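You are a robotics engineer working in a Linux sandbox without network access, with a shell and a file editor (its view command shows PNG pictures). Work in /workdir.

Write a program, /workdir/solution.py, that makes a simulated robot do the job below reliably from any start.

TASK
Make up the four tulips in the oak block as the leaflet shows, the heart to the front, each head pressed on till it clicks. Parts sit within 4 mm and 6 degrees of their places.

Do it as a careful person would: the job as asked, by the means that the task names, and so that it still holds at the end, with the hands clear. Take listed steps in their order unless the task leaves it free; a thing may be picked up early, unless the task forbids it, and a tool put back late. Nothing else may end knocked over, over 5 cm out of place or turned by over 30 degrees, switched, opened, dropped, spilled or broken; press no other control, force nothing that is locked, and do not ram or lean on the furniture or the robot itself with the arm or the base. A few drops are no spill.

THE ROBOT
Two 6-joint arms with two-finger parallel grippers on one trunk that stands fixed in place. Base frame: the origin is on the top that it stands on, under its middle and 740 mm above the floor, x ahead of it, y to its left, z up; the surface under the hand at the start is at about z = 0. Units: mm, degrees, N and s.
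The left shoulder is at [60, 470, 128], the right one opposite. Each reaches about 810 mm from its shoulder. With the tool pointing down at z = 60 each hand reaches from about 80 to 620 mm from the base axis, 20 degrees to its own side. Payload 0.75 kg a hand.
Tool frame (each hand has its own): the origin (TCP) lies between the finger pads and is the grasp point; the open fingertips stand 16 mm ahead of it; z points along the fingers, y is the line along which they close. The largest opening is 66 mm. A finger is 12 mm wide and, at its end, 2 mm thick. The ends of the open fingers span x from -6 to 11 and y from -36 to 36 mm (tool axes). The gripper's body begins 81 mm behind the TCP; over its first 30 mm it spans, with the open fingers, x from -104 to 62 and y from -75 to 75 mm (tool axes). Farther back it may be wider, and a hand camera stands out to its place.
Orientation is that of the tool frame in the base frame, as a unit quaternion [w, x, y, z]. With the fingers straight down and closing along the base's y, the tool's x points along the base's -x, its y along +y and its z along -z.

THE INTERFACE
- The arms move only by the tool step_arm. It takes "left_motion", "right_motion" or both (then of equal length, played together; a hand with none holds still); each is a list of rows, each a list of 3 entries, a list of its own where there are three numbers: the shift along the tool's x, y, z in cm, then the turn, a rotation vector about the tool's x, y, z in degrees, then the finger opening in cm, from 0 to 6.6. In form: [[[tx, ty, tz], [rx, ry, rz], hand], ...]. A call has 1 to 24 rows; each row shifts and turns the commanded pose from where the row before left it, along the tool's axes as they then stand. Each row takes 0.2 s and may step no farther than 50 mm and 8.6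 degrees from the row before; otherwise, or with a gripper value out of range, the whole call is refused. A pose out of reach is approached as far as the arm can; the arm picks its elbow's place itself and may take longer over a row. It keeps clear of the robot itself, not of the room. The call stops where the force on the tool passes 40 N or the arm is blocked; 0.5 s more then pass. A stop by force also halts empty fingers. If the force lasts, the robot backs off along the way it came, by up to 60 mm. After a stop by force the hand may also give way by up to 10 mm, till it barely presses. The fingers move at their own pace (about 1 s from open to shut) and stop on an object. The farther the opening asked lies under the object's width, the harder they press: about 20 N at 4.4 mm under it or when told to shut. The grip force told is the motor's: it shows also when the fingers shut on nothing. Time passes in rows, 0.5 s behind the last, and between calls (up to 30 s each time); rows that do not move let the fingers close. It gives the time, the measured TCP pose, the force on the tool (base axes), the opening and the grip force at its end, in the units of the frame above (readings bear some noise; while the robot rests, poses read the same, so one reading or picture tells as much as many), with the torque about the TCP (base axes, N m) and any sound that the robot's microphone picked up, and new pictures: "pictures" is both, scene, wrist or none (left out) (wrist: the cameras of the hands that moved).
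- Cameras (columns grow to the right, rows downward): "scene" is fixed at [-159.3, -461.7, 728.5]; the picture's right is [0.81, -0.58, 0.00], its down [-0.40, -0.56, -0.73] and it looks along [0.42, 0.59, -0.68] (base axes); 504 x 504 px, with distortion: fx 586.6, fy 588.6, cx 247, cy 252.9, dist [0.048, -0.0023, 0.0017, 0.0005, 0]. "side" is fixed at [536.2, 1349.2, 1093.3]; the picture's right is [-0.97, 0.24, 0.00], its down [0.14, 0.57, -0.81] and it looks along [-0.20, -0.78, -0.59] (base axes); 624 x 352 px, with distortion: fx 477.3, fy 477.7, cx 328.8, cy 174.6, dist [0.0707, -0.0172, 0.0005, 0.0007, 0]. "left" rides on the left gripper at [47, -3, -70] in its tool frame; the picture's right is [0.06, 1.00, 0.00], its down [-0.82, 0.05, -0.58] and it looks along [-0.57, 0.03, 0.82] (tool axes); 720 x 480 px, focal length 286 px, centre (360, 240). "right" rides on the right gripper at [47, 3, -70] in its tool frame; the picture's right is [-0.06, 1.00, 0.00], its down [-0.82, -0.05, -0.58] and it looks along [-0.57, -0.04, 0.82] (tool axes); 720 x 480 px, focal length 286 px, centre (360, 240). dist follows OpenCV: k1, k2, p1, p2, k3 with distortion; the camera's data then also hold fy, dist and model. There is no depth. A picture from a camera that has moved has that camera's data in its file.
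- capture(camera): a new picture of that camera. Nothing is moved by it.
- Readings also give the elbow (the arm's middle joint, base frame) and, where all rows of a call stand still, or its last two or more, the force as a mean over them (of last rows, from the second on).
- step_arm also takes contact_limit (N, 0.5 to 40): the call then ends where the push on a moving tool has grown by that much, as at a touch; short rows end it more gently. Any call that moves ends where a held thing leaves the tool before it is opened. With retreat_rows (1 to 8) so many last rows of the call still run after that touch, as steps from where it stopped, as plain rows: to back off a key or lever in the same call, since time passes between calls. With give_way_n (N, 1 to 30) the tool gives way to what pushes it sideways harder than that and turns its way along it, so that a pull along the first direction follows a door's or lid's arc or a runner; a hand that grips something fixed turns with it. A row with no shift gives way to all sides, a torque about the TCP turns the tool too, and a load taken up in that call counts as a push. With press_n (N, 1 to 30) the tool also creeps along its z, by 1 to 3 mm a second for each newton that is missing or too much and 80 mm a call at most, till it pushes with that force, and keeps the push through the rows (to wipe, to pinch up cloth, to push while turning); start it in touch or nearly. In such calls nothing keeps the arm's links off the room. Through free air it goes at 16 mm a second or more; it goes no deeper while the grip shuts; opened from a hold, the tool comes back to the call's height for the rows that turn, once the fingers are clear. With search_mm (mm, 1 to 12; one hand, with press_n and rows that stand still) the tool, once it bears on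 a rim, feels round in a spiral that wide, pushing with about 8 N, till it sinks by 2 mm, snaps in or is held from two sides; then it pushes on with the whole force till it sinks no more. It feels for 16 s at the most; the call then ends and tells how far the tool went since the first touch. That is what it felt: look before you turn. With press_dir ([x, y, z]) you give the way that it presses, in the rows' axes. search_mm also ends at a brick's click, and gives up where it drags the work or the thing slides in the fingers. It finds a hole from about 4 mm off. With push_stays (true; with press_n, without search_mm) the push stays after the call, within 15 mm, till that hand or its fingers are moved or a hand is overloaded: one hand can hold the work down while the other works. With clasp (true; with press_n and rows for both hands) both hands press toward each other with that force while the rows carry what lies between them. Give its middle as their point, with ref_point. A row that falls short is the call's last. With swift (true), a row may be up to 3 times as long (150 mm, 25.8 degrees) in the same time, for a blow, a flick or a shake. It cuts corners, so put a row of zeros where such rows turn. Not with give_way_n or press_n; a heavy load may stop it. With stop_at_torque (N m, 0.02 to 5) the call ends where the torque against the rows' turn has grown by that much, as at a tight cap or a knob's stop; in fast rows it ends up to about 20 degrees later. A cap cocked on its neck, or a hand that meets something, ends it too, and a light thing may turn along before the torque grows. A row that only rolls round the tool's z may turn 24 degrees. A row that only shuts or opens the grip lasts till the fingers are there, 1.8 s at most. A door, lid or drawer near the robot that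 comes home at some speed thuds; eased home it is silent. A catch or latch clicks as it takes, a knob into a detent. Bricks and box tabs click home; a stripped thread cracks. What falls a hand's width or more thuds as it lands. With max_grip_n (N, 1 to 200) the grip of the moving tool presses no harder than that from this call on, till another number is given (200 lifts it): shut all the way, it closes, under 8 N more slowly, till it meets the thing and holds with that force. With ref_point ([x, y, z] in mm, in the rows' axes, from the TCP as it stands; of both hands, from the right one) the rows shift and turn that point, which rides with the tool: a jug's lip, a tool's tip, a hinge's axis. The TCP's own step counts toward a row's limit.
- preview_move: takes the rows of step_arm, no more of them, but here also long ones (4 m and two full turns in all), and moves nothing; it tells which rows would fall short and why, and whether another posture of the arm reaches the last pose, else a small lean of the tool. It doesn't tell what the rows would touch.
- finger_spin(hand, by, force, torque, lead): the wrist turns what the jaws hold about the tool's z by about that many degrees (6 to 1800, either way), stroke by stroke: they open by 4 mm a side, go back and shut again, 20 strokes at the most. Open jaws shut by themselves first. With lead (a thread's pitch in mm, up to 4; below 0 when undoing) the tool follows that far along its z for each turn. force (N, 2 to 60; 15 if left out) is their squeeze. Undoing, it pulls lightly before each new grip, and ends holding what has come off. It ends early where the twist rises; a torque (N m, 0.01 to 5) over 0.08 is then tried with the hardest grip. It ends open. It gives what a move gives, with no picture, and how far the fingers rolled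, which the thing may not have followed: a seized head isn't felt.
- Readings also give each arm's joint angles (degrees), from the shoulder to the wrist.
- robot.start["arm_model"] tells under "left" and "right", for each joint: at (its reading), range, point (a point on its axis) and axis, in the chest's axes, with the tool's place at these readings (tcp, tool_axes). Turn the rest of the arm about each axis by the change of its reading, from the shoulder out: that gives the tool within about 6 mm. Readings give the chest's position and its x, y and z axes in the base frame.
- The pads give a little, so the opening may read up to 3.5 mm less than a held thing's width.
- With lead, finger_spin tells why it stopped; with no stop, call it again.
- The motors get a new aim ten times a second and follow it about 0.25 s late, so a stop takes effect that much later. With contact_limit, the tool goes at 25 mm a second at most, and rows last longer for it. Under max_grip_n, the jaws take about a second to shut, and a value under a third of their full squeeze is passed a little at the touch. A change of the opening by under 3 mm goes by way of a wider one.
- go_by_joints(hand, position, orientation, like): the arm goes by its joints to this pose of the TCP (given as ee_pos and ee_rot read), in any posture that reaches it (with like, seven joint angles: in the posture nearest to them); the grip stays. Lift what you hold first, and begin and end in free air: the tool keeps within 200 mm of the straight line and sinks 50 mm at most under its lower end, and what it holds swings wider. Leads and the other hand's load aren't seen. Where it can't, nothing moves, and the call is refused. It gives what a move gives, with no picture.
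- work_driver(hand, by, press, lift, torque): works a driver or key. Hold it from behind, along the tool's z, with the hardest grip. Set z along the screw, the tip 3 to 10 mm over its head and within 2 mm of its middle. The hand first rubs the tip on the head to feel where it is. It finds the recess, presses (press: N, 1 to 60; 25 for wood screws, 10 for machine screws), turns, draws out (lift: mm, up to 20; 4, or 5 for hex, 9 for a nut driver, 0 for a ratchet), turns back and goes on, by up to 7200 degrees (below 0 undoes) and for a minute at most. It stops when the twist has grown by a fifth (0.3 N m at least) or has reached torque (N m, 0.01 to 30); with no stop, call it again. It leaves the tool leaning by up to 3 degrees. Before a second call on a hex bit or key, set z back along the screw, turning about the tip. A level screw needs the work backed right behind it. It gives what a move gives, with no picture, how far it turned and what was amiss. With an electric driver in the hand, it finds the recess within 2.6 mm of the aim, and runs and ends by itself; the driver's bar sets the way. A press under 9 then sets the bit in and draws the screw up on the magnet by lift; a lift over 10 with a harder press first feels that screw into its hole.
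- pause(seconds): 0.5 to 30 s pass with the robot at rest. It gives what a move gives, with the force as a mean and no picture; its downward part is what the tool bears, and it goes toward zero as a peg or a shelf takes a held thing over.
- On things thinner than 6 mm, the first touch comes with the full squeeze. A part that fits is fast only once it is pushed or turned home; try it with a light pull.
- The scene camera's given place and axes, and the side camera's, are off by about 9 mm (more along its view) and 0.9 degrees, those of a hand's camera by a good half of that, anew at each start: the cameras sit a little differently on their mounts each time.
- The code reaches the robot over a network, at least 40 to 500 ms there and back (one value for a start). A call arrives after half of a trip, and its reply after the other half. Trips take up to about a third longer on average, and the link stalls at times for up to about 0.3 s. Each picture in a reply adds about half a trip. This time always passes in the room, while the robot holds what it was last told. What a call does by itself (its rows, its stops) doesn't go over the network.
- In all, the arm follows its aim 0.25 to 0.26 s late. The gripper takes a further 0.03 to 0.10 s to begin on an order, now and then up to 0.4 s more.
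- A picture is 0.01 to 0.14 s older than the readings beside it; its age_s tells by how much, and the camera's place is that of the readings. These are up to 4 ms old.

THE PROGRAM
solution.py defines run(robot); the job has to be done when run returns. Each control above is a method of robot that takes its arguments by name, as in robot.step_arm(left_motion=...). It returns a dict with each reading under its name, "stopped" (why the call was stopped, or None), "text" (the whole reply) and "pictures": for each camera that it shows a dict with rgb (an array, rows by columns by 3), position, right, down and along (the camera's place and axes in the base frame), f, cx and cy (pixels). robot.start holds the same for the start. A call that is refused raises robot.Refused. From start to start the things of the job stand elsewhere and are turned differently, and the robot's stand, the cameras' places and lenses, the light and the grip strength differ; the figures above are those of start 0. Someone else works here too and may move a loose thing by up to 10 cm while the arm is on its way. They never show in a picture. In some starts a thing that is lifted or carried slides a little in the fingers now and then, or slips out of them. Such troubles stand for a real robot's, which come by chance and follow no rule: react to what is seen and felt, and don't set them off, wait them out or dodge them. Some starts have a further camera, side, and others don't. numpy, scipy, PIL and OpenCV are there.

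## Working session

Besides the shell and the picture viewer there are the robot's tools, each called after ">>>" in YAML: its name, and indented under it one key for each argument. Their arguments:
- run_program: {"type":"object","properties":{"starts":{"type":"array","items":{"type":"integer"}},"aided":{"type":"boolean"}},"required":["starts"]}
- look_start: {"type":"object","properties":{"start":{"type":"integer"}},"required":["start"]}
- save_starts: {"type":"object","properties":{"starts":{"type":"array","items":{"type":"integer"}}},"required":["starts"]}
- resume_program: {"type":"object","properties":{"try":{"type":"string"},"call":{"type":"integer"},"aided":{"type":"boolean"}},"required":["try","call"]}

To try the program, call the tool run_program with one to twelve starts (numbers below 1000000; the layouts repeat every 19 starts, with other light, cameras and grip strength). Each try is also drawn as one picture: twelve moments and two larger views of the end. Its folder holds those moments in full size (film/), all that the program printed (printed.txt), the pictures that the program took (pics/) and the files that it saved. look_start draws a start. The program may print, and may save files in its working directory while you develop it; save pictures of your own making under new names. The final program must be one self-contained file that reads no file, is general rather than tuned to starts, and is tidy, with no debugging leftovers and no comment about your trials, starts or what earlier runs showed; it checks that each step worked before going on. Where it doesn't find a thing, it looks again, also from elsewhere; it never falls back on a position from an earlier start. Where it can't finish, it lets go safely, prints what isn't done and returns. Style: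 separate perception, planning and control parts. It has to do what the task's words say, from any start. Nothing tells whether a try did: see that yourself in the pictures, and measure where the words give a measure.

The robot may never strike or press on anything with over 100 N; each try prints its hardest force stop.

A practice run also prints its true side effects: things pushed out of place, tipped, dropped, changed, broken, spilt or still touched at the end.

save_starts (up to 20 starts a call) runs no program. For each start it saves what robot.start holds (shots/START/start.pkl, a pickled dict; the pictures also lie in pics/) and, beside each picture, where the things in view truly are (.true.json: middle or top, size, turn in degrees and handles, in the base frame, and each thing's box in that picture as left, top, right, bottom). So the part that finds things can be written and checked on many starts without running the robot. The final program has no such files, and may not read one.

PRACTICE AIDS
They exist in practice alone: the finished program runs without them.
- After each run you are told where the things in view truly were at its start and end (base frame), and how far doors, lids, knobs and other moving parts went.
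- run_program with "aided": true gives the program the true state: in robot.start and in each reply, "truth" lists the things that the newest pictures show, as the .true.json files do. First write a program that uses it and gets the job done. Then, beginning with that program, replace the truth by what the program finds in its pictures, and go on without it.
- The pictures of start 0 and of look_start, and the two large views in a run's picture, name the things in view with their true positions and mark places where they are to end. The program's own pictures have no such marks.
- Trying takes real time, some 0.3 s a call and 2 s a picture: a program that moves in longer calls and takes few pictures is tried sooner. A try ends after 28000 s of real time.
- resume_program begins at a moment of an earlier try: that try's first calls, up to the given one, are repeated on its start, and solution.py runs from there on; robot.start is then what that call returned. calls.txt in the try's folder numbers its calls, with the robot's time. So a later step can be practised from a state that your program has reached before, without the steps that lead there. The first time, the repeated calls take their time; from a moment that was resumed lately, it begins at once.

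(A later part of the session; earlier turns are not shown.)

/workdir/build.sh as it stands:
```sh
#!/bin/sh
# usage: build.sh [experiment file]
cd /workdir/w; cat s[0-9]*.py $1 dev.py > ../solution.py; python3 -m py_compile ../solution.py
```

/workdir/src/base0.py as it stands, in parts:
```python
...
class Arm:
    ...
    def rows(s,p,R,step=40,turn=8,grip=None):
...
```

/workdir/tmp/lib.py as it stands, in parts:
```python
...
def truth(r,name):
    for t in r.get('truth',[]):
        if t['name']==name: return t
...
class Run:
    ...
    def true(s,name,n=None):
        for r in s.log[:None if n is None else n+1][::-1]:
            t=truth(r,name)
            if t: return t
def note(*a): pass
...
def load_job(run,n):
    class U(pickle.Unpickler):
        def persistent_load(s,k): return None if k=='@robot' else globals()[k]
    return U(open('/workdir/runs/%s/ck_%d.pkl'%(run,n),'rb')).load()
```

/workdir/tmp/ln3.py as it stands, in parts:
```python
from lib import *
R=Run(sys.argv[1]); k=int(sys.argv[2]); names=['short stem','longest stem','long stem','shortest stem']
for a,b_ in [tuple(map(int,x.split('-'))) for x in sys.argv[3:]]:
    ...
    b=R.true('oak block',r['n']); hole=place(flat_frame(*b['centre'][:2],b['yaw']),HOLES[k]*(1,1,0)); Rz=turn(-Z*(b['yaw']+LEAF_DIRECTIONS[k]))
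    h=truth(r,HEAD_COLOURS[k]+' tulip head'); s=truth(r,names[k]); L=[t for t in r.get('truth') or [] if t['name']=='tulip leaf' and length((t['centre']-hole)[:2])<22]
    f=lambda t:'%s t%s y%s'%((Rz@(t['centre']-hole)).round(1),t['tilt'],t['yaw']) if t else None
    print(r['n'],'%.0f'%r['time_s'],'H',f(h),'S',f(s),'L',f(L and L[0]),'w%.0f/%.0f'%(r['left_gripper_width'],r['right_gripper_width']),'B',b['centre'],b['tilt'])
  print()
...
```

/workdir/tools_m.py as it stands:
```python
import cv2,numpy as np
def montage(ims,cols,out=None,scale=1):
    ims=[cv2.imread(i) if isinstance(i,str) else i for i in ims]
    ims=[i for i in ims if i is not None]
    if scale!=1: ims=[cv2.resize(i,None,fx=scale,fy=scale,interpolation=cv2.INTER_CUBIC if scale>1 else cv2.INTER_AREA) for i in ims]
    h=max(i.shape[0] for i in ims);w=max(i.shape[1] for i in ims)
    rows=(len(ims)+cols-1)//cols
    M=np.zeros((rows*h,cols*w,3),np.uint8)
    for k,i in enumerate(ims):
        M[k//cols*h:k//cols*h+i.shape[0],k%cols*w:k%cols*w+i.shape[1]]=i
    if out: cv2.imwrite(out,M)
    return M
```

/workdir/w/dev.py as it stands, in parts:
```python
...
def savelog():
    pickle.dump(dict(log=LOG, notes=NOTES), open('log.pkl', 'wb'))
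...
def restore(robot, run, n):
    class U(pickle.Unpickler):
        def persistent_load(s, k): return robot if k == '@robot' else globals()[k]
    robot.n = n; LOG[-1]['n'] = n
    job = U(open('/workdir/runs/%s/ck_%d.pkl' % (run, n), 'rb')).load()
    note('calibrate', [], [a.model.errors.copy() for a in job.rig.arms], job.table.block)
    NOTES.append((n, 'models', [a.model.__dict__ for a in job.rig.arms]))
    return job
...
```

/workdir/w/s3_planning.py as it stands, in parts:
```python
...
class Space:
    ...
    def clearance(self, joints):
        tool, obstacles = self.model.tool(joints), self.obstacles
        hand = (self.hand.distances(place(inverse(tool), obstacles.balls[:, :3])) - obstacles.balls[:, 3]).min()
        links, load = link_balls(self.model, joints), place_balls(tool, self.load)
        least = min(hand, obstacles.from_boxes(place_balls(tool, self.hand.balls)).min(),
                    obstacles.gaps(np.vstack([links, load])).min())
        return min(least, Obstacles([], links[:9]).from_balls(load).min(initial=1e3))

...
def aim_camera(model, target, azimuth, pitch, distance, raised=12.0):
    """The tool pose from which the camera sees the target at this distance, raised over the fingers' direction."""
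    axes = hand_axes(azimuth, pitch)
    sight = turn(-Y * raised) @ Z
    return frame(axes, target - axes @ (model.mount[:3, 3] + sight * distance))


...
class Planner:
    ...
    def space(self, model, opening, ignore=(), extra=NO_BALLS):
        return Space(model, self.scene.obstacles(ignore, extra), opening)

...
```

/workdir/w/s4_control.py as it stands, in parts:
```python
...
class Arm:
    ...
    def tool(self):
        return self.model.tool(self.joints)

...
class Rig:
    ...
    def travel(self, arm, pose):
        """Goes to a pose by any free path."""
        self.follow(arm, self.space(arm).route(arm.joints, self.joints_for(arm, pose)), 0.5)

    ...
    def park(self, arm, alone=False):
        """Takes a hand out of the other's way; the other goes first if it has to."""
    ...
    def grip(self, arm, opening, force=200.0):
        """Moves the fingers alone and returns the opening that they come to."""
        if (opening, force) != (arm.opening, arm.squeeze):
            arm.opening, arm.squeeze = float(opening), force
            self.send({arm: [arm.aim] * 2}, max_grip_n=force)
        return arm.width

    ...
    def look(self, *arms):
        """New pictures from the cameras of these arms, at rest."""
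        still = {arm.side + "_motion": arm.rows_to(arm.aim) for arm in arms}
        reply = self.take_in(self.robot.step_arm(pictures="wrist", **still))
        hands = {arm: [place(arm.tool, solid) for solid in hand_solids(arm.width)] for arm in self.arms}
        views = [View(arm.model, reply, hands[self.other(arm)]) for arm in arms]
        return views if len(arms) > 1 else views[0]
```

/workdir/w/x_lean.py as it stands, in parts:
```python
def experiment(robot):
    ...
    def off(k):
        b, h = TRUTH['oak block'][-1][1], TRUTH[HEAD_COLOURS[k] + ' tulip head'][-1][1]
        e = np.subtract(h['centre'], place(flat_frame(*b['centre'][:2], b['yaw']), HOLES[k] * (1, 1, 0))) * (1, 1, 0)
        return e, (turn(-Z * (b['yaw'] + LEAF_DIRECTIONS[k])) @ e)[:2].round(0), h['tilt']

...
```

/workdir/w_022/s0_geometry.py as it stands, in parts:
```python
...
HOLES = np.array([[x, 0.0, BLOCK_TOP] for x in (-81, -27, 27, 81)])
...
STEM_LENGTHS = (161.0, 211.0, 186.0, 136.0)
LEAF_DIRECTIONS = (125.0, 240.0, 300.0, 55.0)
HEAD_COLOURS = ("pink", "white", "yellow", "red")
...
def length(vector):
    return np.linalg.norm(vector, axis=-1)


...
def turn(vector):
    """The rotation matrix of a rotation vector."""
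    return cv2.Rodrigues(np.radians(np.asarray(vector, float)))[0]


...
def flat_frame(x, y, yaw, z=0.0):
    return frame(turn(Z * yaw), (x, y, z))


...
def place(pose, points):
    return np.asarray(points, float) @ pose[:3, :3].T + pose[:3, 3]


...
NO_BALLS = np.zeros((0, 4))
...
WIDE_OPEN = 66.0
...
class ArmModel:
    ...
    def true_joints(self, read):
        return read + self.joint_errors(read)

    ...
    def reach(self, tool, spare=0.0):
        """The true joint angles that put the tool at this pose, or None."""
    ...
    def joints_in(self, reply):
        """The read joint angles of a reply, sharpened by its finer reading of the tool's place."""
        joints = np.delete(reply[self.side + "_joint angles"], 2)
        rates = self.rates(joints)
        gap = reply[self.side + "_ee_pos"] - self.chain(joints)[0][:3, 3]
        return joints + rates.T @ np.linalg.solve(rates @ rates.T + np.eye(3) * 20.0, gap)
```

```bash
cd /workdir; grep "RESULT\|CRASH\|end cpu" runs/023_start11/notes.txt | cut -d' ' -f4- | sed 's/\.//g; s/  */ /g' | cut -c1-200
```

```text
1 plain bad [[7 1], 3] over None held [[-1 -1], 2] dz 167 free [[4 1], 4] all [[1 1], [4 1], [2 0], [ 4 -2]]
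1 over bad [[6 1], 2] over [[-8 -1], 1] held [[-2 -1], 1] dz 217 free [[0 0], 0] all [[ 2 -0], [0 0], [2 0], [ 4 -2]]
1 over6 bad [[6 0], 2] over [[-6 -0], 2] held [[-0 -0], 1] dz 194 free [[1 1], 1] all [[ 3 -1], [1 1], [3 1], [ 4 -2]]
1 hold bad [[ 5 -0], 1] over None held [[-2 -1], 1] dz -018 free [[-2 -1], 1] all [[3 0], [-2 -1], [3 1], [ 4 -2]]
1 light bad [[ 5 -0], 1] over [[-8 -3], 4] held [[-2 -1], 3] dz 036 free [[ 1 -1], 2] all [[3 0], [ 1 -1], [3 1], [ 4 -2]]
1 down bad [[ 6 -1], 1] over [[-9 -2], 4] held [[-1 -2], 3] dz 077 free [[ 0 -1], 1] all [[3 0], [ 0 -1], [4 0], [ 4 -2]]
1 plain bad [[ 5 -0], 0] over None held [[-1 -1], 1] dz -094 free [[-1 -1], 1] all [[3 0], [-1 -1], [4 0], [ 4 -2]]
1 over bad [[6 0], 2] over [[-8 -1], 3] held [[-1 -1], 2] dz 042 free [[ 6 -1], 3] all [[3 0], [ 6 -1], [4 0], [ 4 -2]]
1 over6 bad [[ 4 -4], 1] over [[-11 -3], 3] held [[-6 -3], 3] dz 003 free [[-4 -1], 2] all [[3 0], [-4 -1], [5 1], [ 4 -2]]
1 hold bad [[ 5 -0], 1] over None held [[-2 -1], 1] dz 023 free [[-2 -1], 1] all [[3 0], [-2 -1], [5 0], [ 4 -2]]
1 light bad [[4 0], 1] over [[-9 -2], 2] held [[-2 -1], 2] dz 022 free [[ 4 -2], 2] all [[3 0], [ 4 -2], [5 0], [ 4 -2]]
1 down bad [[ 7 -1], 1] over [[-7 -2], 3] held [[-1 -2], 1] dz 092 free [[ 0 -1], 1] all [[3 0], [ 0 -1], [ 6 -0], [ 4 -2]]
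3 plain bad [[5 1], 2] over None held [[-0 1], 1] dz -026 free [[0 0], 1] all [[3 0], [ 3 -0], [ 6 -0], [0 0]]
3 over bad [[3 2], 0] over [[-7 1], 3] held [[-4 2], 3] dz 008 free [[-3 1], 2] all [[3 0], [ 3 -0], [ 6 -0], [-3 1]]
3 over6 bad [[2 1], 1] over [[-7 1], 3] held [[-4 2], 2] dz 041 free [[ 1 -1], 1] all [[3 0], [ 4 -1], [ 6 -0], [ 1 -1]]
3 hold bad [[4 0], 2] over None held [[-1 0], 1] dz 006 free [[4 0], 2] all [[4 1], [ 4 -1], [ 6 -0], [4 0]]
3 light bad [[ 3 -0], 1] over [[-5 0], 2] held [[-0 -0], 1] dz -032 free [[0 0], 0] all [[4 1], [ 5 -2], [ 6 -0], [0 0]]
3 down bad [[ 5 -1], 2] over [[-5 0], 1] held [[-2 -0], 3] dz -094 free [[-0 -0], 2] all [[4 1], [ 5 -2], [ 6 -0], [-0 -0]]
3 plain bad [[4 0], 2] over None held [[-1 0], 1] dz 112 free [[2 1], 1] all [[4 1], [ 6 -3], [7 1], [2 1]]
3 over bad [[ 4 -1], 2] over [[-5 0], 1] held [[-2 -0], 1] dz 011 free [[ 2 -1], 2] all [[4 1], [ 6 -3], [7 1], [ 2 -1]]
3 over6 bad [[ 5 -1], 2] over [[-4 -0], 1] held [[-0 -0], 3] dz 056 free [[ 0 -1], 1] all [[4 1], [ 6 -2], [7 1], [ 0 -1]]
3 hold bad [[ 4 -1], 2] over None held [[-1 0], 1] dz 232 free [[-0 1], 1] all [[4 2], [ 6 -1], [7 1], [-0 1]]
3 light bad [[3 1], 2] over [[-7 1], 3] held [[-2 1], 3] dz 022 free [[1 2], 2] all [[4 2], [ 6 -1], [7 1], [1 2]]
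3 down bad [[4 0], 1] over [[-5 1], 2] held [[-2 1], 1] dz 042 free [[-2 1], 1] all [[4 2], [ 7 -1], [7 1], [-2 1]]
2 plain bad [[ 6 -0], 2] over None held [[-2 1], 2] dz 019 free [[1 1], 1] all [[4 2], [ 7 -1], [1 1], [-2 1]]
2 over bad [[2 1], 2] over [[-10 1], 2] held [[-5 2], 3] dz 007 free [[-5 2], 3] all [[4 2], [ 7 -1], [-5 2], [-1 2]]
2 over6 bad [[-1 2], 3] over [[-11 0], 4] held [[-7 1], 3] dz 120 free [[0 1], 1] all [[4 2], [ 7 -1], [0 1], [-0 1]]
2 hold bad [[ 5 -0], 1] over None held [[ 1 -1], 1] dz 126 free [[ 1 -1], 1] all [[4 2], [ 8 -0], [ 1 -1], [1 1]]
2 light bad [[ 3 -3], 2] over [[-4 -1], 2] held [[-0 0], 2] dz 130 free [[-0 0], 2] all [[4 2], [ 8 -0], [-0 0], [1 1]]
2 down bad [[ 5 -0], 2] over [[-4 1], 2] held [[ 0 -0], 1] dz 113 free [[ 0 -0], 1] all [[4 2], [7 1], [ 0 -0], [2 1]]
2 plain bad [[5 1], 1] over None held [[1 1], 1] dz 104 free [[1 1], 1] all [[4 2], [7 1], [1 1], [2 1]]
2 over bad [[4 0], 2] over [[-5 0], 2] held [[0 1], 1] dz 118 free [[0 1], 1] all [[4 2], [7 1], [0 1], [3 1]]
2 over6 bad [[5 0], 1] over [[-6 1], 3] held [[-1 -1], 1] dz 051 free [[2 0], 1] all [[4 2], [7 1], [2 0], [3 1]]
2 hold bad [[ 3 -0], 1] over None held [[-0 0], 1] dz 056 free [[-0 0], 1] all [[4 2], [7 1], [-0 0], [3 1]]
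2 light bad [[4 0], 2] over [[-9 1], 4] held [[-4 1], 2] dz 036 free [[-3 0], 2] all [[4 2], [7 1], [-3 0], [3 1]]
2 down bad [[2 0], 2] over [[-9 1], 3] held [[-4 -0], 1] dz 026 free [[-4 -0], 1] all [[4 2], [7 1], [-4 -0], [4 2]]
0 plain bad [[ 3 -1], 1] over None held [[-3 -2], 1] dz 011 free [[-3 -2], 1] all [[-3 -2], [7 1], [-4 1], [4 2]]
0 over bad [[ 4 -1], 1] over [[-7 -1], 3] held [[-2 -1], 3] dz -003 free [[-1 -1], 2] all [[-1 -1], [7 1], [-3 0], [4 2]]
0 over6 bad [[ 3 -2], 2] over [[-9 -2], 4] held [[-6 -3], 3] dz 089 free [[-1 -2], 2] all [[-1 -2], [7 1], [-2 -0], [4 2]]
0 hold bad [[4 1], 1] over None held [[-2 -1], 1] dz 013 free [[ 3 -1], 3] all [[ 3 -1], [7 1], [-0 0], [5 1]]
0 light bad [[3 2], 2] over [[-6 -1], 2] held [[-2 -0], 1] dz 004 free [[-1 -1], 1] all [[-1 -1], [7 1], [ 0 -0], [5 1]]
0 down bad [[ 3 -2], 1] over [[-8 -2], 2] held [[-4 -2], 1] dz 055 free [[-3 -3], 1] all [[-3 -3], [7 1], [ 0 -0], [5 1]]
0 plain bad [[ 2 -1], 1] over None held [[-5 -3], 2] dz -003 free [[-4 -2], 1] all [[-4 -2], [7 1], [ 1 -1], [5 1]]
0 over bad [[ 2 -2], 1] over [[-9 -2], 3] held [[-4 -2], 3] dz 042 free [[-3 -3], 3] all [[-3 -3], [7 1], [ 1 -1], [5 1]]
0 over6 bad [[ 3 -1], 1] over [[-8 -3], 3] held [[-4 -2], 3] dz 068 free [[-4 -2], 2] all [[-4 -2], [7 1], [ 2 -1], [5 1]]
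0 hold bad [[ 4 -1], 2] over None held [[-4 -1], 2] dz -016 free [[-4 -2], 1] all [[-4 -2], [7 1], [ 2 -1], [4 0]]
0 light bad [[ 2 -2], 1] over [[-10 -3], 4] held [[-5 -4], 3] dz 028 free [[-5 -3], 3] all [[-5 -3], [7 1], [ 4 -1], [4 0]]
0 down bad [[ 2 -2], 2] over [[-8 -3], 3] held [[-6 -2], 3] dz -021 free [[-3 -2], 2] all [[-3 -2], [7 1], [ 4 -1], [4 0]]
cpu 2196 MB 168 wall 287477
```

```bash
cd /workdir/tmp; cat > ln4.py <<'E'
from lib import *
R=Run('023_start11'); names=['short stem','longest stem','long stem','shortest stem']; rows=[]
for n in R.notes:
    if n[1]!='RESULT': continue
    k,name=n[2],n[3]; m=n[0]; jump=n[13][0][0]-n[9][0][0]
    a,b=R.log[m-2],R.log[m-1]
    side='left' if 28<a['left_gripper_width']<36 else 'right'
    bl=R.true('oak block',m); Rz=turn(-Z*(bl['yaw']+LEAF_DIRECTIONS[k])); hole=place(flat_frame(*bl['centre'][:2],bl['yaw']),HOLES[k]*(1,1,0))
    h=truth(a,HEAD_COLOURS[k]+' tulip head'); s=truth(a,names[k]); L=[t for t in a['truth'] if t['name']=='tulip leaf' and length((t['centre']-hole)[:2])<22][0]
    T=R.models[side].tool(R.models[side].true_joints(R.models[side].joints_in(a)))
    rows.append((jump,'%d %-5s held %3.0f hz %2.0f sz %4.1f st %d ht %d Lz %d Lt %d Lx %4.1f move %s close %s'%(k,name,n[9][0][0],h['centre'][2]-34-STEM_LENGTHS[k],s['centre'][2]-12-STEM_LENGTHS[k]/2,s['tilt'],h['tilt'],L['centre'][2],L['tilt'],(Rz@(L['centre']-hole))[0],Rz@np.subtract(b[side+'_ee_pos'],a[side+'_ee_pos']),(Rz@T[:3,1]).round(1))))
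for j,t in sorted(rows): print('%2.0f'%j,t)
E
python3 ln4.py; sed -n '/^def find_lean/,/^def /p;/^def find_threaded_leaf/,/^def /p;/^def find_shoulder/,/^def /p' ../w/s2_parts.py
```

```text
 0 0 hold  held  -4 hz  0 sz  0.5 st 2 ht 2 Lz 85 Lt 3 Lx 10.8 move [ 0.5   0.39 -0.1 ] close [ 0.5 -0.9  0. ]
 0 0 light held  -5 hz  2 sz  1.5 st 2 ht 3 Lz 85 Lt 2 Lx 11.3 move [ 0.   0.  -0.1] close [ 0.5 -0.9  0. ]
 0 0 over6 held  -4 hz  0 sz -0.5 st 1 ht 3 Lz 85 Lt 3 Lx 11.3 move [ 0.92  0.47 -0.9 ] close [ 0.5 -0.9  0. ]
 0 0 plain held  -3 hz  1 sz  0.5 st 1 ht 1 Lz 85 Lt 4 Lx 12.1 move [ 0.11  0.17 -0.3 ] close [ 0.5 -0.8  0. ]
 0 1 hold  held  -2 hz  0 sz  0.5 st 1 ht 1 Lz 85 Lt 4 Lx 13.1 move [0.  0.  0.1] close [ 0.5 -0.9  0. ]
 0 1 hold  held  -2 hz  0 sz -0.5 st 1 ht 1 Lz 85 Lt 3 Lx 13.3 move [-0.05  0.09 -0.1 ] close [ 0.5 -0.9  0. ]
 0 1 plain held  -1 hz  1 sz  0.5 st 1 ht 1 Lz 85 Lt 4 Lx 13.4 move [0.  0.  0.1] close [ 0.5 -0.9  0. ]
 0 2 down  held   0 hz  0 sz  0.0 st 0 ht 1 Lz 85 Lt 5 Lx 13.9 move [-0.09  0.05  0.1 ] close [-0.1 -1.  -0. ]
 0 2 down  held  -4 hz  0 sz  0.0 st 1 ht 1 Lz 85 Lt 3 Lx 12.4 move [ 0.   0.  -0.1] close [-0.1 -1.  -0. ]
 0 2 hold  held   1 hz  0 sz  0.0 st 1 ht 1 Lz 84 Lt 5 Lx 14.7 move [ 0.06 -0.72 -0.4 ] close [-0.1 -1.   0. ]
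 0 2 hold  held  -0 hz  0 sz  0.0 st 0 ht 1 Lz 85 Lt 4 Lx 12.9 move [0. 0. 0.] close [-0.1 -1.  -0. ]
 0 2 light held  -0 hz  0 sz  0.0 st 0 ht 2 Lz 85 Lt 4 Lx 14.4 move [0. 0. 0.] close [-0.1 -1.  -0. ]
 0 2 over  held   0 hz  0 sz  0.0 st 0 ht 1 Lz 85 Lt 4 Lx 13.4 move [0.05 0.09 0.  ] close [-0.1 -1.  -0. ]
 0 2 over  held  -5 hz  1 sz  0.0 st 2 ht 3 Lz 85 Lt 3 Lx 12.1 move [ 0.34 -0.42 -0.3 ] close [-0.1 -1.   0. ]
 0 2 plain held   1 hz  0 sz  0.0 st 0 ht 1 Lz 85 Lt 5 Lx 14.7 move [0.  0.  0.1] close [-0.1 -1.   0. ]
 0 3 down  held  -2 hz  0 sz  0.0 st 1 ht 1 Lz 85 Lt 4 Lx 13.4 move [0.08 0.06 0.1 ] close [-0.5 -0.9  0. ]
 0 3 light held  -0 hz  0 sz  0.0 st 1 ht 1 Lz 85 Lt 3 Lx 13.9 move [0. 0. 0.] close [-0.5 -0.9  0. ]
 0 3 over6 held  -0 hz  0 sz  0.0 st 0 ht 3 Lz 85 Lt 4 Lx 14.5 move [ 0.1  0.2 -0.3] close [-0.5 -0.9  0. ]
 0 3 plain held  -0 hz  0 sz  0.0 st 0 ht 1 Lz 85 Lt 4 Lx 13.9 move [-0.16 -0.12  0.2 ] close [-0.5 -0.8 -0. ]
 1 0 down  held  -4 hz  0 sz -0.5 st 2 ht 1 Lz 85 Lt 3 Lx 11.6 move [ 0.78  0.44 -0.9 ] close [ 0.5 -0.9  0. ]
 1 0 light held  -2 hz  0 sz -0.5 st 0 ht 1 Lz 85 Lt 4 Lx 13.0 move [ 0.45  0.3  -0.5 ] close [ 0.5 -0.8  0. ]
 1 0 over  held  -2 hz  1 sz  0.5 st 0 ht 3 Lz 85 Lt 4 Lx 12.1 move [0.06 0.08 0.  ] close [ 0.5 -0.8  0. ]
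 1 0 over  held  -4 hz  1 sz  0.5 st 1 ht 3 Lz 85 Lt 4 Lx 12.1 move [0.  0.  0.2] close [ 0.5 -0.9  0. ]
 1 0 plain held  -5 hz  2 sz  1.5 st 2 ht 2 Lz 85 Lt 3 Lx 11.0 move [-0.06 -0.08  0.1 ] close [ 0.5 -0.9  0. ]
 1 1 down  held  -1 hz  0 sz -0.5 st 0 ht 3 Lz 85 Lt 4 Lx 13.8 move [ 0.74  0.33 -1.7 ] close [ 0.5 -0.9  0. ]
 1 1 down  held  -1 hz  0 sz -0.5 st 1 ht 1 Lz 85 Lt 4 Lx 14.0 move [ 0.72  1.13 -2.5 ] close [ 0.5 -0.9  0. ]
 1 1 over6 held  -0 hz  0 sz -0.5 st 1 ht 1 Lz 85 Lt 3 Lx 13.8 move [ 0.75  1.27 -0.9 ] close [ 0.5 -0.9  0. ]
 1 2 light held  -4 hz  1 sz  0.0 st 1 ht 2 Lz 85 Lt 4 Lx 13.4 move [-0.09  0.05 -0.1 ] close [-0.1 -1.  -0. ]
 1 3 hold  held  -1 hz  0 sz  0.0 st 1 ht 1 Lz 85 Lt 4 Lx 13.9 move [ 0.   0.  -0.1] close [-0.5 -0.9  0. ]
 1 3 over  held  -4 hz  0 sz  0.0 st 2 ht 3 Lz 85 Lt 3 Lx 13.4 move [0.08 0.06 0.1 ] close [-0.5 -0.9 -0. ]
 2 1 over  held  -2 hz  2 sz  2.5 st 1 ht 1 Lz 85 Lt 4 Lx 14.3 move [-0.27 -0.51  0.5 ] close [ 0.5 -0.9  0. ]
 2 1 over6 held  -6 hz  0 sz -0.5 st 2 ht 3 Lz 85 Lt 2 Lx 12.1 move [ 0.63 -0.09 -0.3 ] close [ 0.5 -0.9 -0. ]
 2 3 down  held  -2 hz  1 sz  1.0 st 1 ht 3 Lz 85 Lt 4 Lx 13.9 move [-0.18 -0.26  0.1 ] close [-0.5 -0.9  0. ]
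 3 0 down  held  -6 hz  0 sz -0.5 st 2 ht 3 Lz 85 Lt 2 Lx 10.5 move [ 0.47  0.16 -0.3 ] close [ 0.5 -0.9  0. ]
 3 1 light held  -2 hz  3 sz  2.5 st 1 ht 3 Lz 85 Lt 4 Lx 13.3 move [ 0.12 -0.39  0.  ] close [ 0.5 -0.9  0. ]
 3 2 over6 held  -1 hz  0 sz  0.0 st 1 ht 1 Lz 85 Lt 4 Lx 12.9 move [0.05 0.09 0.1 ] close [-0.1 -1.  -0. ]
 3 2 plain held  -2 hz  2 sz  1.0 st 1 ht 2 Lz 85 Lt 4 Lx 13.9 move [0. 0. 0.] close [-0.1 -1.   0. ]
 3 3 light held  -2 hz  0 sz  0.0 st 1 ht 3 Lz 85 Lt 4 Lx 13.9 move [0.08 0.06 0.2 ] close [-0.5 -0.9  0. ]
 3 3 plain held  -1 hz  0 sz  0.0 st 1 ht 1 Lz 85 Lt 3 Lx 12.5 move [ 0.6  -0.31 -0.9 ] close [-0.5 -0.9  0. ]
 4 3 over  held  -2 hz  2 sz  2.0 st 1 ht 1 Lz 85 Lt 4 Lx 13.9 move [-0.1 -0.2  0.1] close [-0.5 -0.9  0. ]
 5 0 hold  held  -2 hz  1 sz  0.5 st 1 ht 1 Lz 85 Lt 4 Lx 11.6 move [ 0.58 -0.03  0.2 ] close [ 0.5 -0.8  0. ]
 5 0 over6 held  -6 hz  0 sz -0.5 st 2 ht 3 Lz 85 Lt 2 Lx 10.8 move [-0.02  0.86 -1.2 ] close [ 0.5 -0.9  0. ]
 5 1 plain held  -1 hz  4 sz  3.5 st 1 ht 2 Lz 85 Lt 3 Lx 12.9 move [ 0.14 -0.03  0.  ] close [ 0.5 -0.9 -0. ]
 5 3 hold  held  -1 hz  0 sz  0.0 st 1 ht 1 Lz 85 Lt 2 Lx 12.5 move [0.  0.  0.1] close [-0.5 -0.9  0. ]
 5 3 over6 held  -4 hz  0 sz  0.0 st 2 ht 2 Lz 85 Lt 2 Lx 12.5 move [ 0.68 -0.25 -0.8 ] close [-0.5 -0.9  0. ]
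 6 1 light held  -2 hz  1 sz  0.5 st 1 ht 2 Lz 85 Lt 3 Lx 13.4 move [0. 0. 0.] close [ 0.5 -0.9  0. ]
 7 1 over  held  -1 hz  2 sz  1.5 st 1 ht 2 Lz 85 Lt 4 Lx 13.4 move [ 0.41 -0.1  -1.6 ] close [ 0.5 -0.9  0. ]
 7 2 over6 held  -7 hz  0 sz  0.0 st 2 ht 3 Lz 85 Lt 3 Lx 11.6 move [-0.35  0.19  0.  ] close [-0.1 -1.   0. ]
def find_shoulder(views, stem):
    """A frame on the line of a standing stem's upper part, about where its pin begins; or None."""
    piece = Stem(50.0)
    pose = stem.pose @ frame(origin=Z * (stem.size - piece.size))
    pivot = pose @ frame(origin=Z * (piece.shoulder - 12.0))
    pose, _ = Silhouettes(views).improve(pose, piece.probes[:-1], [0.7, 0.7, 0.01, 3.5, 3.5, 0.01], pivot)
    fit = fit_sides(views, pose, 5.0, piece.shoulder - 4.0, [1, 1, 0.01, 2, 2, 0.01])
    return fit.pose @ frame(origin=Z * piece.shoulder) if fit.support > 0.35 else None


def find_stem_top(views, stem):
def find_lean(views, stem):
    """The pose of a stem that stands in its hole, from its sides over the leaf's collar; or None."""
    above = stem.probes[stem.probes[:, 2] > HOLE_DEPTH + COLLAR_HEIGHT + 5]
    guess, _ = Silhouettes(views).improve(stem.pose, above, [1.2, 1.2, 0.01, 1, 1, 0.01], stem.pose @ frame(origin=Z * HOLE_DEPTH / 2))
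    fit = fit_sides(views, guess, HOLE_DEPTH + COLLAR_HEIGHT + 2, stem.shoulder - 3, [1, 1, 0.01, 2, 2, 0.01])
    axis = fit.pose[:3, 2] + unit(place(fit.pose, Z * stem.shoulder) - stem.pose[:3, 3])
    return frame(turn_onto(Z, axis), stem.pose[:3, 3]) if fit.support > 0.3 and seen_twice(fit) else None


def find_threaded_leaf(views, hole, highest):
def find_threaded_leaf(views, hole, highest):
    """Fits the leaf that is on the stem in this hole, at whatever height and heading; or None."""
    leaf, silhouettes = Leaf(0), Silhouettes(views)
    grid = box_corners(np.arange(0.0, highest, 4.0), range(0, 360, 8), [0.0])
    guesses = np.array([hole @ flat_frame(0, 0, yaw, height) @ frame(turn(Y * 3)) for height, yaw, _ in grid])
    costs = silhouettes.costs(guesses, leaf.probes[6:]) + 0.3 * (grid[:, 0] > 0)
    tips = guesses[:, :3, 3] + 30 * guesses[:, :3, 0]
    fits = []
    for guess in guesses[spread_out(tips, costs, 16.0, 3, 4.0)]:
        guess, _ = silhouettes.improve(guess, leaf.probes, [1.5, 1.5, 6, 1.5, 1.5, 1])
        fits.append(fit_part(views, leaf, guess, [2, 2, 8, 2, 2, 1.5], (8, 5, 3)))
    fit = fits and fit_closely(views, leaf, max(fits, key=lambda fit: fit.support).pose, [2, 2, 8, 2, 2, 1.5])
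    return fit if fit and fit.support > 0.4 else None
```

```bash
cd /workdir; cat > w/x_row.py <<'E'


def experiment(robot):
    job = restore(robot, '022_start11', 1126)
    rig, hands, table = job.rig, job.hands, job.table
    target = place(table.block, Z * 150)
    rig.park(rig.right); rig.park(rig.left)
    for arm in rig.arms: rig.grip(arm, WIDE_OPEN)
    for az, pitch, dist in ((20, 45, 270), (40, 50, 290), (40, 35, 260), (55, 45, 270), (35, 55, 230)):
        for arm in rig.arms:
            pose = aim_camera(arm.model, target, az * arm.model.mirror, pitch, dist, 20.0)
            try:
                rig.travel(arm, pose)
                note('row', arm.side, az, pitch, dist, arm.joints)
            except Trouble as t:
                note('no', arm.side, az, pitch, dist, str(t))
        rig.look(*rig.arms)
    savelog()
E
./build.sh x_row.py; cd tmp; cat > rv.py <<'E'
from lib import *
job=load_job('022_start11',1126); rig=job.rig
for bx,by in ((453,19),(352,5),(275,78)):
  target=np.array([bx,by,150.])
  for az,pitch,dist in ((20, 45, 270), (40, 50, 290), (40, 35, 260), (55, 45, 270), (35, 55, 230)):
    o=[]
    for arm in rig.arms:
        j=arm.model.reach(aim_camera(arm.model,target,az*arm.model.mirror,pitch,dist,20.)); o.append(None if j is None else (j.round().astype(int).tolist(),round(rig.space(arm,other=NO_BALLS).clearance(j))))
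    print(bx,az,pitch,dist,o)
E
python3 rv.py
```

```text
453 20 45 270 [([72, 1, 95, -41, 59, 66], 69), ([74, 6, 90, -41, 60, 67], 61)]
453 40 50 290 [([60, -16, 118, -29, 33, 38], 97), ([62, -11, 114, -32, 33, 43], 110)]
453 40 35 260 [([55, -1, 89, -10, 58, 18], 67), ([57, 4, 85, -11, 58, 20], 77)]
453 55 45 270 [([43, -11, 109, 14, 38, -20], 66), ([46, -6, 105, 11, 37, -15], 81)]
453 35 55 230 [([62, -5, 115, -53, 28, 66], 51), ([64, 0, 111, -55, 29, 69], 58)]
352 20 45 270 [([89, 1, 96, -44, 70, 79], 6), ([89, 1, 97, -45, 69, 80], 6)]
352 40 50 290 [([83, -20, 121, -45, 47, 65], 82), ([82, -20, 122, -46, 46, 65], 85)]
352 40 35 260 [([71, -7, 97, -20, 61, 37], 86), ([71, -7, 98, -20, 60, 36], 98)]
352 55 45 270 [([61, -20, 118, -7, 38, 10], 111), ([60, -20, 118, -6, 37, 9], 111)]
352 35 55 230 [([81, -8, 119, -61, 43, 83], 65), ([80, -8, 120, -62, 41, 85], 77)]
275 20 45 270 [([103, -11, 109, -46, 80, 91], 41), ([99, 16, 77, -45, 80, 84], -56)]
275 40 50 290 [([105, -34, 131, -49, 66, 79], 98), ([98, -6, 109, -50, 57, 79], 8)]
275 40 35 260 [([84, -23, 112, -26, 67, 49], 88), ([86, 4, 85, -26, 67, 51], 8)]
275 55 45 270 [([74, -40, 131, -18, 47, 26], 99), ([81, -11, 111, -27, 42, 40], 64)]
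275 35 55 230 [([98, -23, 132, -61, 57, 92], 73), ([94, 5, 105, -61, 54, 91], -16)]
```

>>> resume_program:
  try: "022_start11"
  call: 1126
  aided: true

```text
start 11: the program ran to its end; ended at 2966 s after 21 calls; force stops 0; side effects: none; picture: runs/024_start11/film.png
truly, at the start (base frame, mm): oak block middle [312.0, 71.0, 22.0], turned -178.0 degrees; short stem middle [283.0, 179.0, 21.0], turned -73.0 degrees; tulip leaf middle [294.0, -64.0, 51.0], turned -67.0 degrees; longest stem middle [261.0, 255.0, 21.0], turned -73.0 degrees; tulip leaf middle [321.0, -125.0, 51.0], turned -67.0 degrees; long stem middle [249.0, 294.0, 21.0], turned -73.0 degrees; tulip leaf middle [355.0, -38.0, 51.0], turned -67.0 degrees; shortest stem middle [272.0, 217.0, 21.0], turned -73.0 degrees; tulip leaf middle [381.0, -98.0, 51.0], turned -67.0 degrees; pink tulip head middle [187.0, -182.0, 39.0], turned 114.0 degrees; white tulip head middle [221.0, -95.0, 39.0], turned 114.0 degrees; yellow tulip head middle [161.0, -122.0, 39.0], turned 114.0 degrees; red tulip head middle [248.0, -156.0, 39.0], turned 114.0 degrees; peg board middle [265.0, -112.0, 13.0], turned -66.0 degrees; stem rest middle [263.0, 236.0, 12.0], turned -73.0 degrees; leaflet middle [597.0, 206.0, 133.0], turned -84.0 degrees
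truly, at the end (base frame, mm): oak block middle [453.0, 19.0, 22.0], turned -91.0 degrees; short stem middle [454.0, 100.0, 93.0], turned -34.0 degrees; tulip leaf middle [466.0, 107.0, 84.0], turned -57.0 degrees; longest stem middle [450.0, 45.0, 118.0], turned -49.0 degrees; tulip leaf middle [464.0, -72.0, 84.0], turned -123.0 degrees; long stem middle [452.0, -8.0, 105.0], turned 94.0 degrees; tulip leaf middle [439.0, 52.0, 84.0], turned 64.0 degrees; shortest stem middle [453.0, -63.0, 80.0], turned 22.0 degrees; tulip leaf middle [440.0, -14.0, 85.0], turned 116.0 degrees; pink tulip head middle [455.0, 101.0, 195.0], turned 168.0 degrees; white tulip head middle [446.0, 45.0, 245.0], turned -33.0 degrees; yellow tulip head middle [452.0, -10.0, 221.0], turned 32.0 degrees; red tulip head middle [453.0, -66.0, 171.0], turned -67.0 degrees; peg board middle [265.0, -109.0, 13.0], turned -65.0 degrees; stem rest middle [263.0, 235.0, 12.0], turned -73.0 degrees; leaflet middle [597.0, 206.0, 133.0], turned -84.0 degrees
```

```bash
cd /workdir; ls runs | tail -2; ls runs/024*/pics | tail -12; grep "row\|no \|CRASH" runs/024*/notes.txt | cut -c1-140; cat w/s1_camera.py | sed -n 1,200p
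```

```text
023_start11
024_start11
1212_left.json
1212_left.png
1212_right.json
1212_right.png
1215_left.json
1215_left.png
1215_right.json
1215_right.png
1218_left.json
1218_left.png
1218_right.json
1218_right.png
1131 t2922 row left 20 45 270 [ 72.91   1.6   94.86 -40.82  59.37  66.53]
1133 t2929 row right 20 45 270 [ 73.94   5.74  90.58 -42.02  60.18  68.54]
1136 t2938 row left 40 50 290 [ 60.52 -15.22 117.43 -29.13  33.17  38.13]
1137 t2942 row right 40 50 290 [ 61.66 -10.83 114.41 -32.6   32.4   43.04]
1139 t2946 row left 40 35 260 [ 55.16   0.22  88.54 -10.02  57.46  17.53]
1140 t2950 row right 40 35 260 [ 56.38   3.72  84.87 -10.39  57.96  19.14]
1142 t2954 row left 55 45 270 [ 42.69  -9.68 107.54  14.08  38.47 -20.17]
1143 t2957 row right 55 45 270 [ 44.52  -5.55 105.08  13.26  37.07 -18.36]
1145 t2962 row left 35 55 230 [ 61.87  -3.81 114.73 -52.62  27.75  65.43]
1146 t2966 row right 35 55 230 [ 63.43   0.4  110.85 -56.8   28.08  71.04]


# =============================================================================================
# Perception: pictures, outlines and calibration
# =============================================================================================

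# Points of a thing, the pixels where they were seen, and the direction in which each is telling.
Marks = namedtuple("Marks", "view points pixels normals")
Fit = namedtuple("Fit", "pose marks support")


class View:
    """One picture of a hand's camera, with the joint angles that it was taken at."""

    def __init__(self, model, reply, others=()):
        picture = reply["pictures"][model.side]
        self.model = model
        self.joints = model.joints_in(reply)
        self.opening = reply[model.side + "_gripper_width"]
        self.focal = picture["f"]
        self.centre = np.array([picture["cx"], picture["cy"]]) - 0.5
        self.rgb = np.asarray(picture["rgb"])
        self.others = others
        self.update()

    def update(self):
        """Takes the camera's pose from the arm's present calibration."""
        self.tool = self.model.tool(self.model.true_joints(self.joints))
        self.camera = self.tool @ self.model.mount
        self._open = None

    def align(self, point, pixel):
        """Turns the camera's pose so that the point shows at this pixel."""
        self.camera = frame(turn_onto(self.rays(pixel), point - self.eye) @ self.camera[:3, :3], self.eye)

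    @property
    def eye(self):
        return self.camera[:3, 3]

    @property
    @functools.lru_cache(8)
    def colour(self):
        return cv2.GaussianBlur(self.rgb.astype(np.float32), (0, 0), 0.7)

    def project(self, points):
        local = (np.asarray(points, float) - self.eye) @ self.camera[:3, :3]
        return local[..., :2] / np.maximum(local[..., 2:], 1.0) * self.focal + self.centre

    def rays(self, pixels):
        flat = (np.asarray(pixels, float) - self.centre) / self.focal
        return unit(np.concatenate([flat, np.ones_like(flat[..., :1])], -1)) @ self.camera[:3, :3].T

    def on_level(self, pixels, height):
        rays = self.rays(pixels)
        return self.eye + rays * (height - self.eye[2]) / np.minimum(rays[..., 2:], -1e-3)

    def scale(self, point):
        """Pixels to the millimetre at a point."""
        return self.focal / max((point - self.eye) @ self.camera[:3, 2], 1.0)

    def sample(self, image, pixels):
        """The image's values at the pixels, interpolated."""
        where = [pixels[..., 1], pixels[..., 0]]
        if image.ndim == 2:
            return map_coordinates(image, where, order=1, mode="nearest")
        return np.stack([map_coordinates(image[..., k], where, order=1, mode="nearest") for k in range(3)], -1)

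    def cover(self, solids):
        """The mask of the pixels that these convex solids hide."""
        mask = np.zeros(self.rgb.shape[:2], np.uint8)
        for solid in solids:
            if ((solid - self.eye) @ self.camera[:3, 2]).max() > 5.0:
                pixels = np.clip(self.project(solid), -5000, 5000).astype(np.int32)
                cv2.fillConvexPoly(mask, cv2.convexHull(pixels), 1)
        return mask

    @property
    def open(self):
        """The mask of the pixels that no finger hides."""
        if self._open is None:
            fingers = [place(self.tool, solid) for solid in hand_solids(self.opening)[:4]]
            hidden = cv2.dilate(self.cover(fingers + list(self.others)), np.ones((5, 5), np.uint8))
            self._open = np.pad(hidden[3:-3, 3:-3] == 0, 3)
        return self._open

    def pick(self, image, pixels):
        """The image's values at the nearest pixels; the rim's values stand for what lies beyond."""
        columns = np.clip(np.rint(pixels[..., 0]), 0, image.shape[1] - 1).astype(int)
        rows = np.clip(np.rint(pixels[..., 1]), 0, image.shape[0] - 1).astype(int)
        return image[rows, columns]

    def shows(self, points):
        return self.pick(self.open, self.project(points))


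def greenness(colour):
    """About 0.1 to 0.5 on the green parts, and below zero on wood, petals and paper."""
    red, green, blue = np.moveaxis(colour, -1, 0)
    return (green - np.maximum(0.9 * red, 1.15 * blue)) / (green + 20.0) - np.clip((red - 170.0) / 600.0, 0, 1)


def find_edges(view, pose, points, outward, reach, gate=None):
    """Looks for the outline near points of a thing, along the given directions in the picture.

    gate(inside, outside) weighs a step by the colours on its two sides.
    """
    pixels = view.project(place(pose, points))
    offsets = np.arange(-reach - 2.5, reach + 2.6, 0.5)
    line = pixels[:, None] + offsets[None, :, None] * outward[:, None]
    across = (outward[:, ::-1] * (1, -1))[:, None]
    colours = sum(view.sample(view.colour, line + across * k) for k in (-1, 0, 1)) / 3
    steps = length(colours[:, 5:-3] - colours[:, 3:-5])
    scores = steps / (colours[:, 4:-4].mean(-1) + 40.0)
    if gate is not None:
        scores = scores * gate(colours[:, :-8], colours[:, 8:])
    peaks = (steps[:, 1:-1] >= steps[:, :-2]) & (steps[:, 1:-1] >= steps[:, 2:])
    scores = scores[:, 1:-1] * peaks
    best = (scores / (1.0 + (offsets[5:-5] / (reach + 1.0)) ** 2)).argmax(1)
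    rows = np.arange(len(points))
    before, top, after = (steps[rows, best + k] for k in range(3))
    found = offsets[best + 5] + 0.25 * np.clip((before - after) / (before - 2 * top + after - 1e-6), -2, 2)
    good = scores[rows, best] > 0.025
    return Marks(view, points[good], (pixels + found[:, None] * outward)[good], outward[good])


def line_normals(view, pose, points, directions):
    """Unit normals, in the picture, of lines through points of a thing."""
    tangents = unit(view.project(place(pose, points + directions)) - view.project(place(pose, points)))
    return tangents[:, ::-1] * (1, -1)


def point_marks(view, points, pixels):
    count = len(points)
    return Marks(view, np.repeat(points, 2, 0), np.repeat(pixels, 2, 0), np.tile(np.eye(2), (count, 1)))


def mark_errors(marks, pose):
    return ((marks.view.project(place(pose, marks.points)) - marks.pixels) * marks.normals).sum(1)


def fit_pose(pose, observe, spread, reaches, pivot=None):
    """Moves a thing's pose until its outline lies on the edges in the pictures.

    observe(pose, reach) returns the marks and how many were looked for. spread tells how far the
    pose may be off, as turns and shifts in the axes of the pivot.
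    """
    pivot = pose if pivot is None else pivot
    rest, change = inverse(pivot) @ pose, np.zeros(6)
    for reach in reaches:
        marks, sought = observe(pivot @ screw(change) @ rest, reach)
        if not sum(len(m.points) for m in marks):
            return Fit(pose, [], 0.0)

        def misfit(values):
            moved = pivot @ screw(values) @ rest
            return np.concatenate([mark_errors(m, moved) for m in marks]) / max(0.5, reach / 5)

        change, _ = solve(misfit, change, spread, rounds=2)
    pose = pivot @ screw(change) @ rest
    kept = [(m, np.abs(mark_errors(m, pose)) < 1.2) for m in marks]
    marks = [Marks(m.view, m.points[k], m.pixels[k], m.normals[k]) for m, k in kept]
    return Fit(pose, marks, sum(len(m.points) for m in marks) / max(sought, 1))


def finger_marks(opening):
    """Points on the fingers' outline, and its direction at each, in the tool frame."""
    points, directions = [], []
    for (a, b), count in zip(FINGER_EDGES, (12, 4, 16)):
        for side in (1, -1):
            points.append((np.linspace(a, b, count) + Y * opening / 2) * (1, side, 1))
            directions.append(np.tile(unit(b - a) * (1, side, 1), (count, 1)))
    return np.vstack(points), np.vstack(directions)


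def find_fingers(views):
    """Fits the fingers' outline in the pictures of one camera; that ties it to its own hand."""
    shifts = box_corners(np.arange(-12, 12.1, 0.8), np.arange(-12, 12.1, 0.8), np.arange(-18, 18.1, 1.5))
    scores = np.zeros(len(shifts))
    for view in views:
        points, directions = (part[::3] for part in finger_marks(view.opening))
        normals = line_normals(view, view.tool, points, directions)
        grey = np.log(cv2.GaussianBlur(view.colour.mean(-1), (0, 0), 1.3) + 20.0)
        slopes = np.dstack([cv2.Sobel(grey, cv2.CV_32F, 1, 0), cv2.Sobel(grey, cv2.CV_32F, 0, 1)])
        pixels = view.project(place(view.tool, points) + (shifts @ view.camera[:3, :3].T)[:, None])
        scores += np.sqrt(np.abs((view.pick(slopes, pixels) * normals).sum(-1))).sum(1)

    def refine(view):
        points, directions = finger_marks(view.opening)

        def observe(pose, reach):
            return [find_edges(view, pose, points, line_normals(view, pose, points, directions), reach)], len(points)

        guess = shifted(view.tool, view.camera[:3, :3] @ shifts[scores.argmax()])
        return fit_pose(guess, observe, [0.4] * 3 + [1.5] * 3, (4, 2), view.camera)

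    return sorted(map(refine, views), key=lambda fit: -fit.support)[:(len(views) + 1) // 2]


def blobs(mask, least):
    """The middles and the OpenCV statistics of a mask's blobs."""
```

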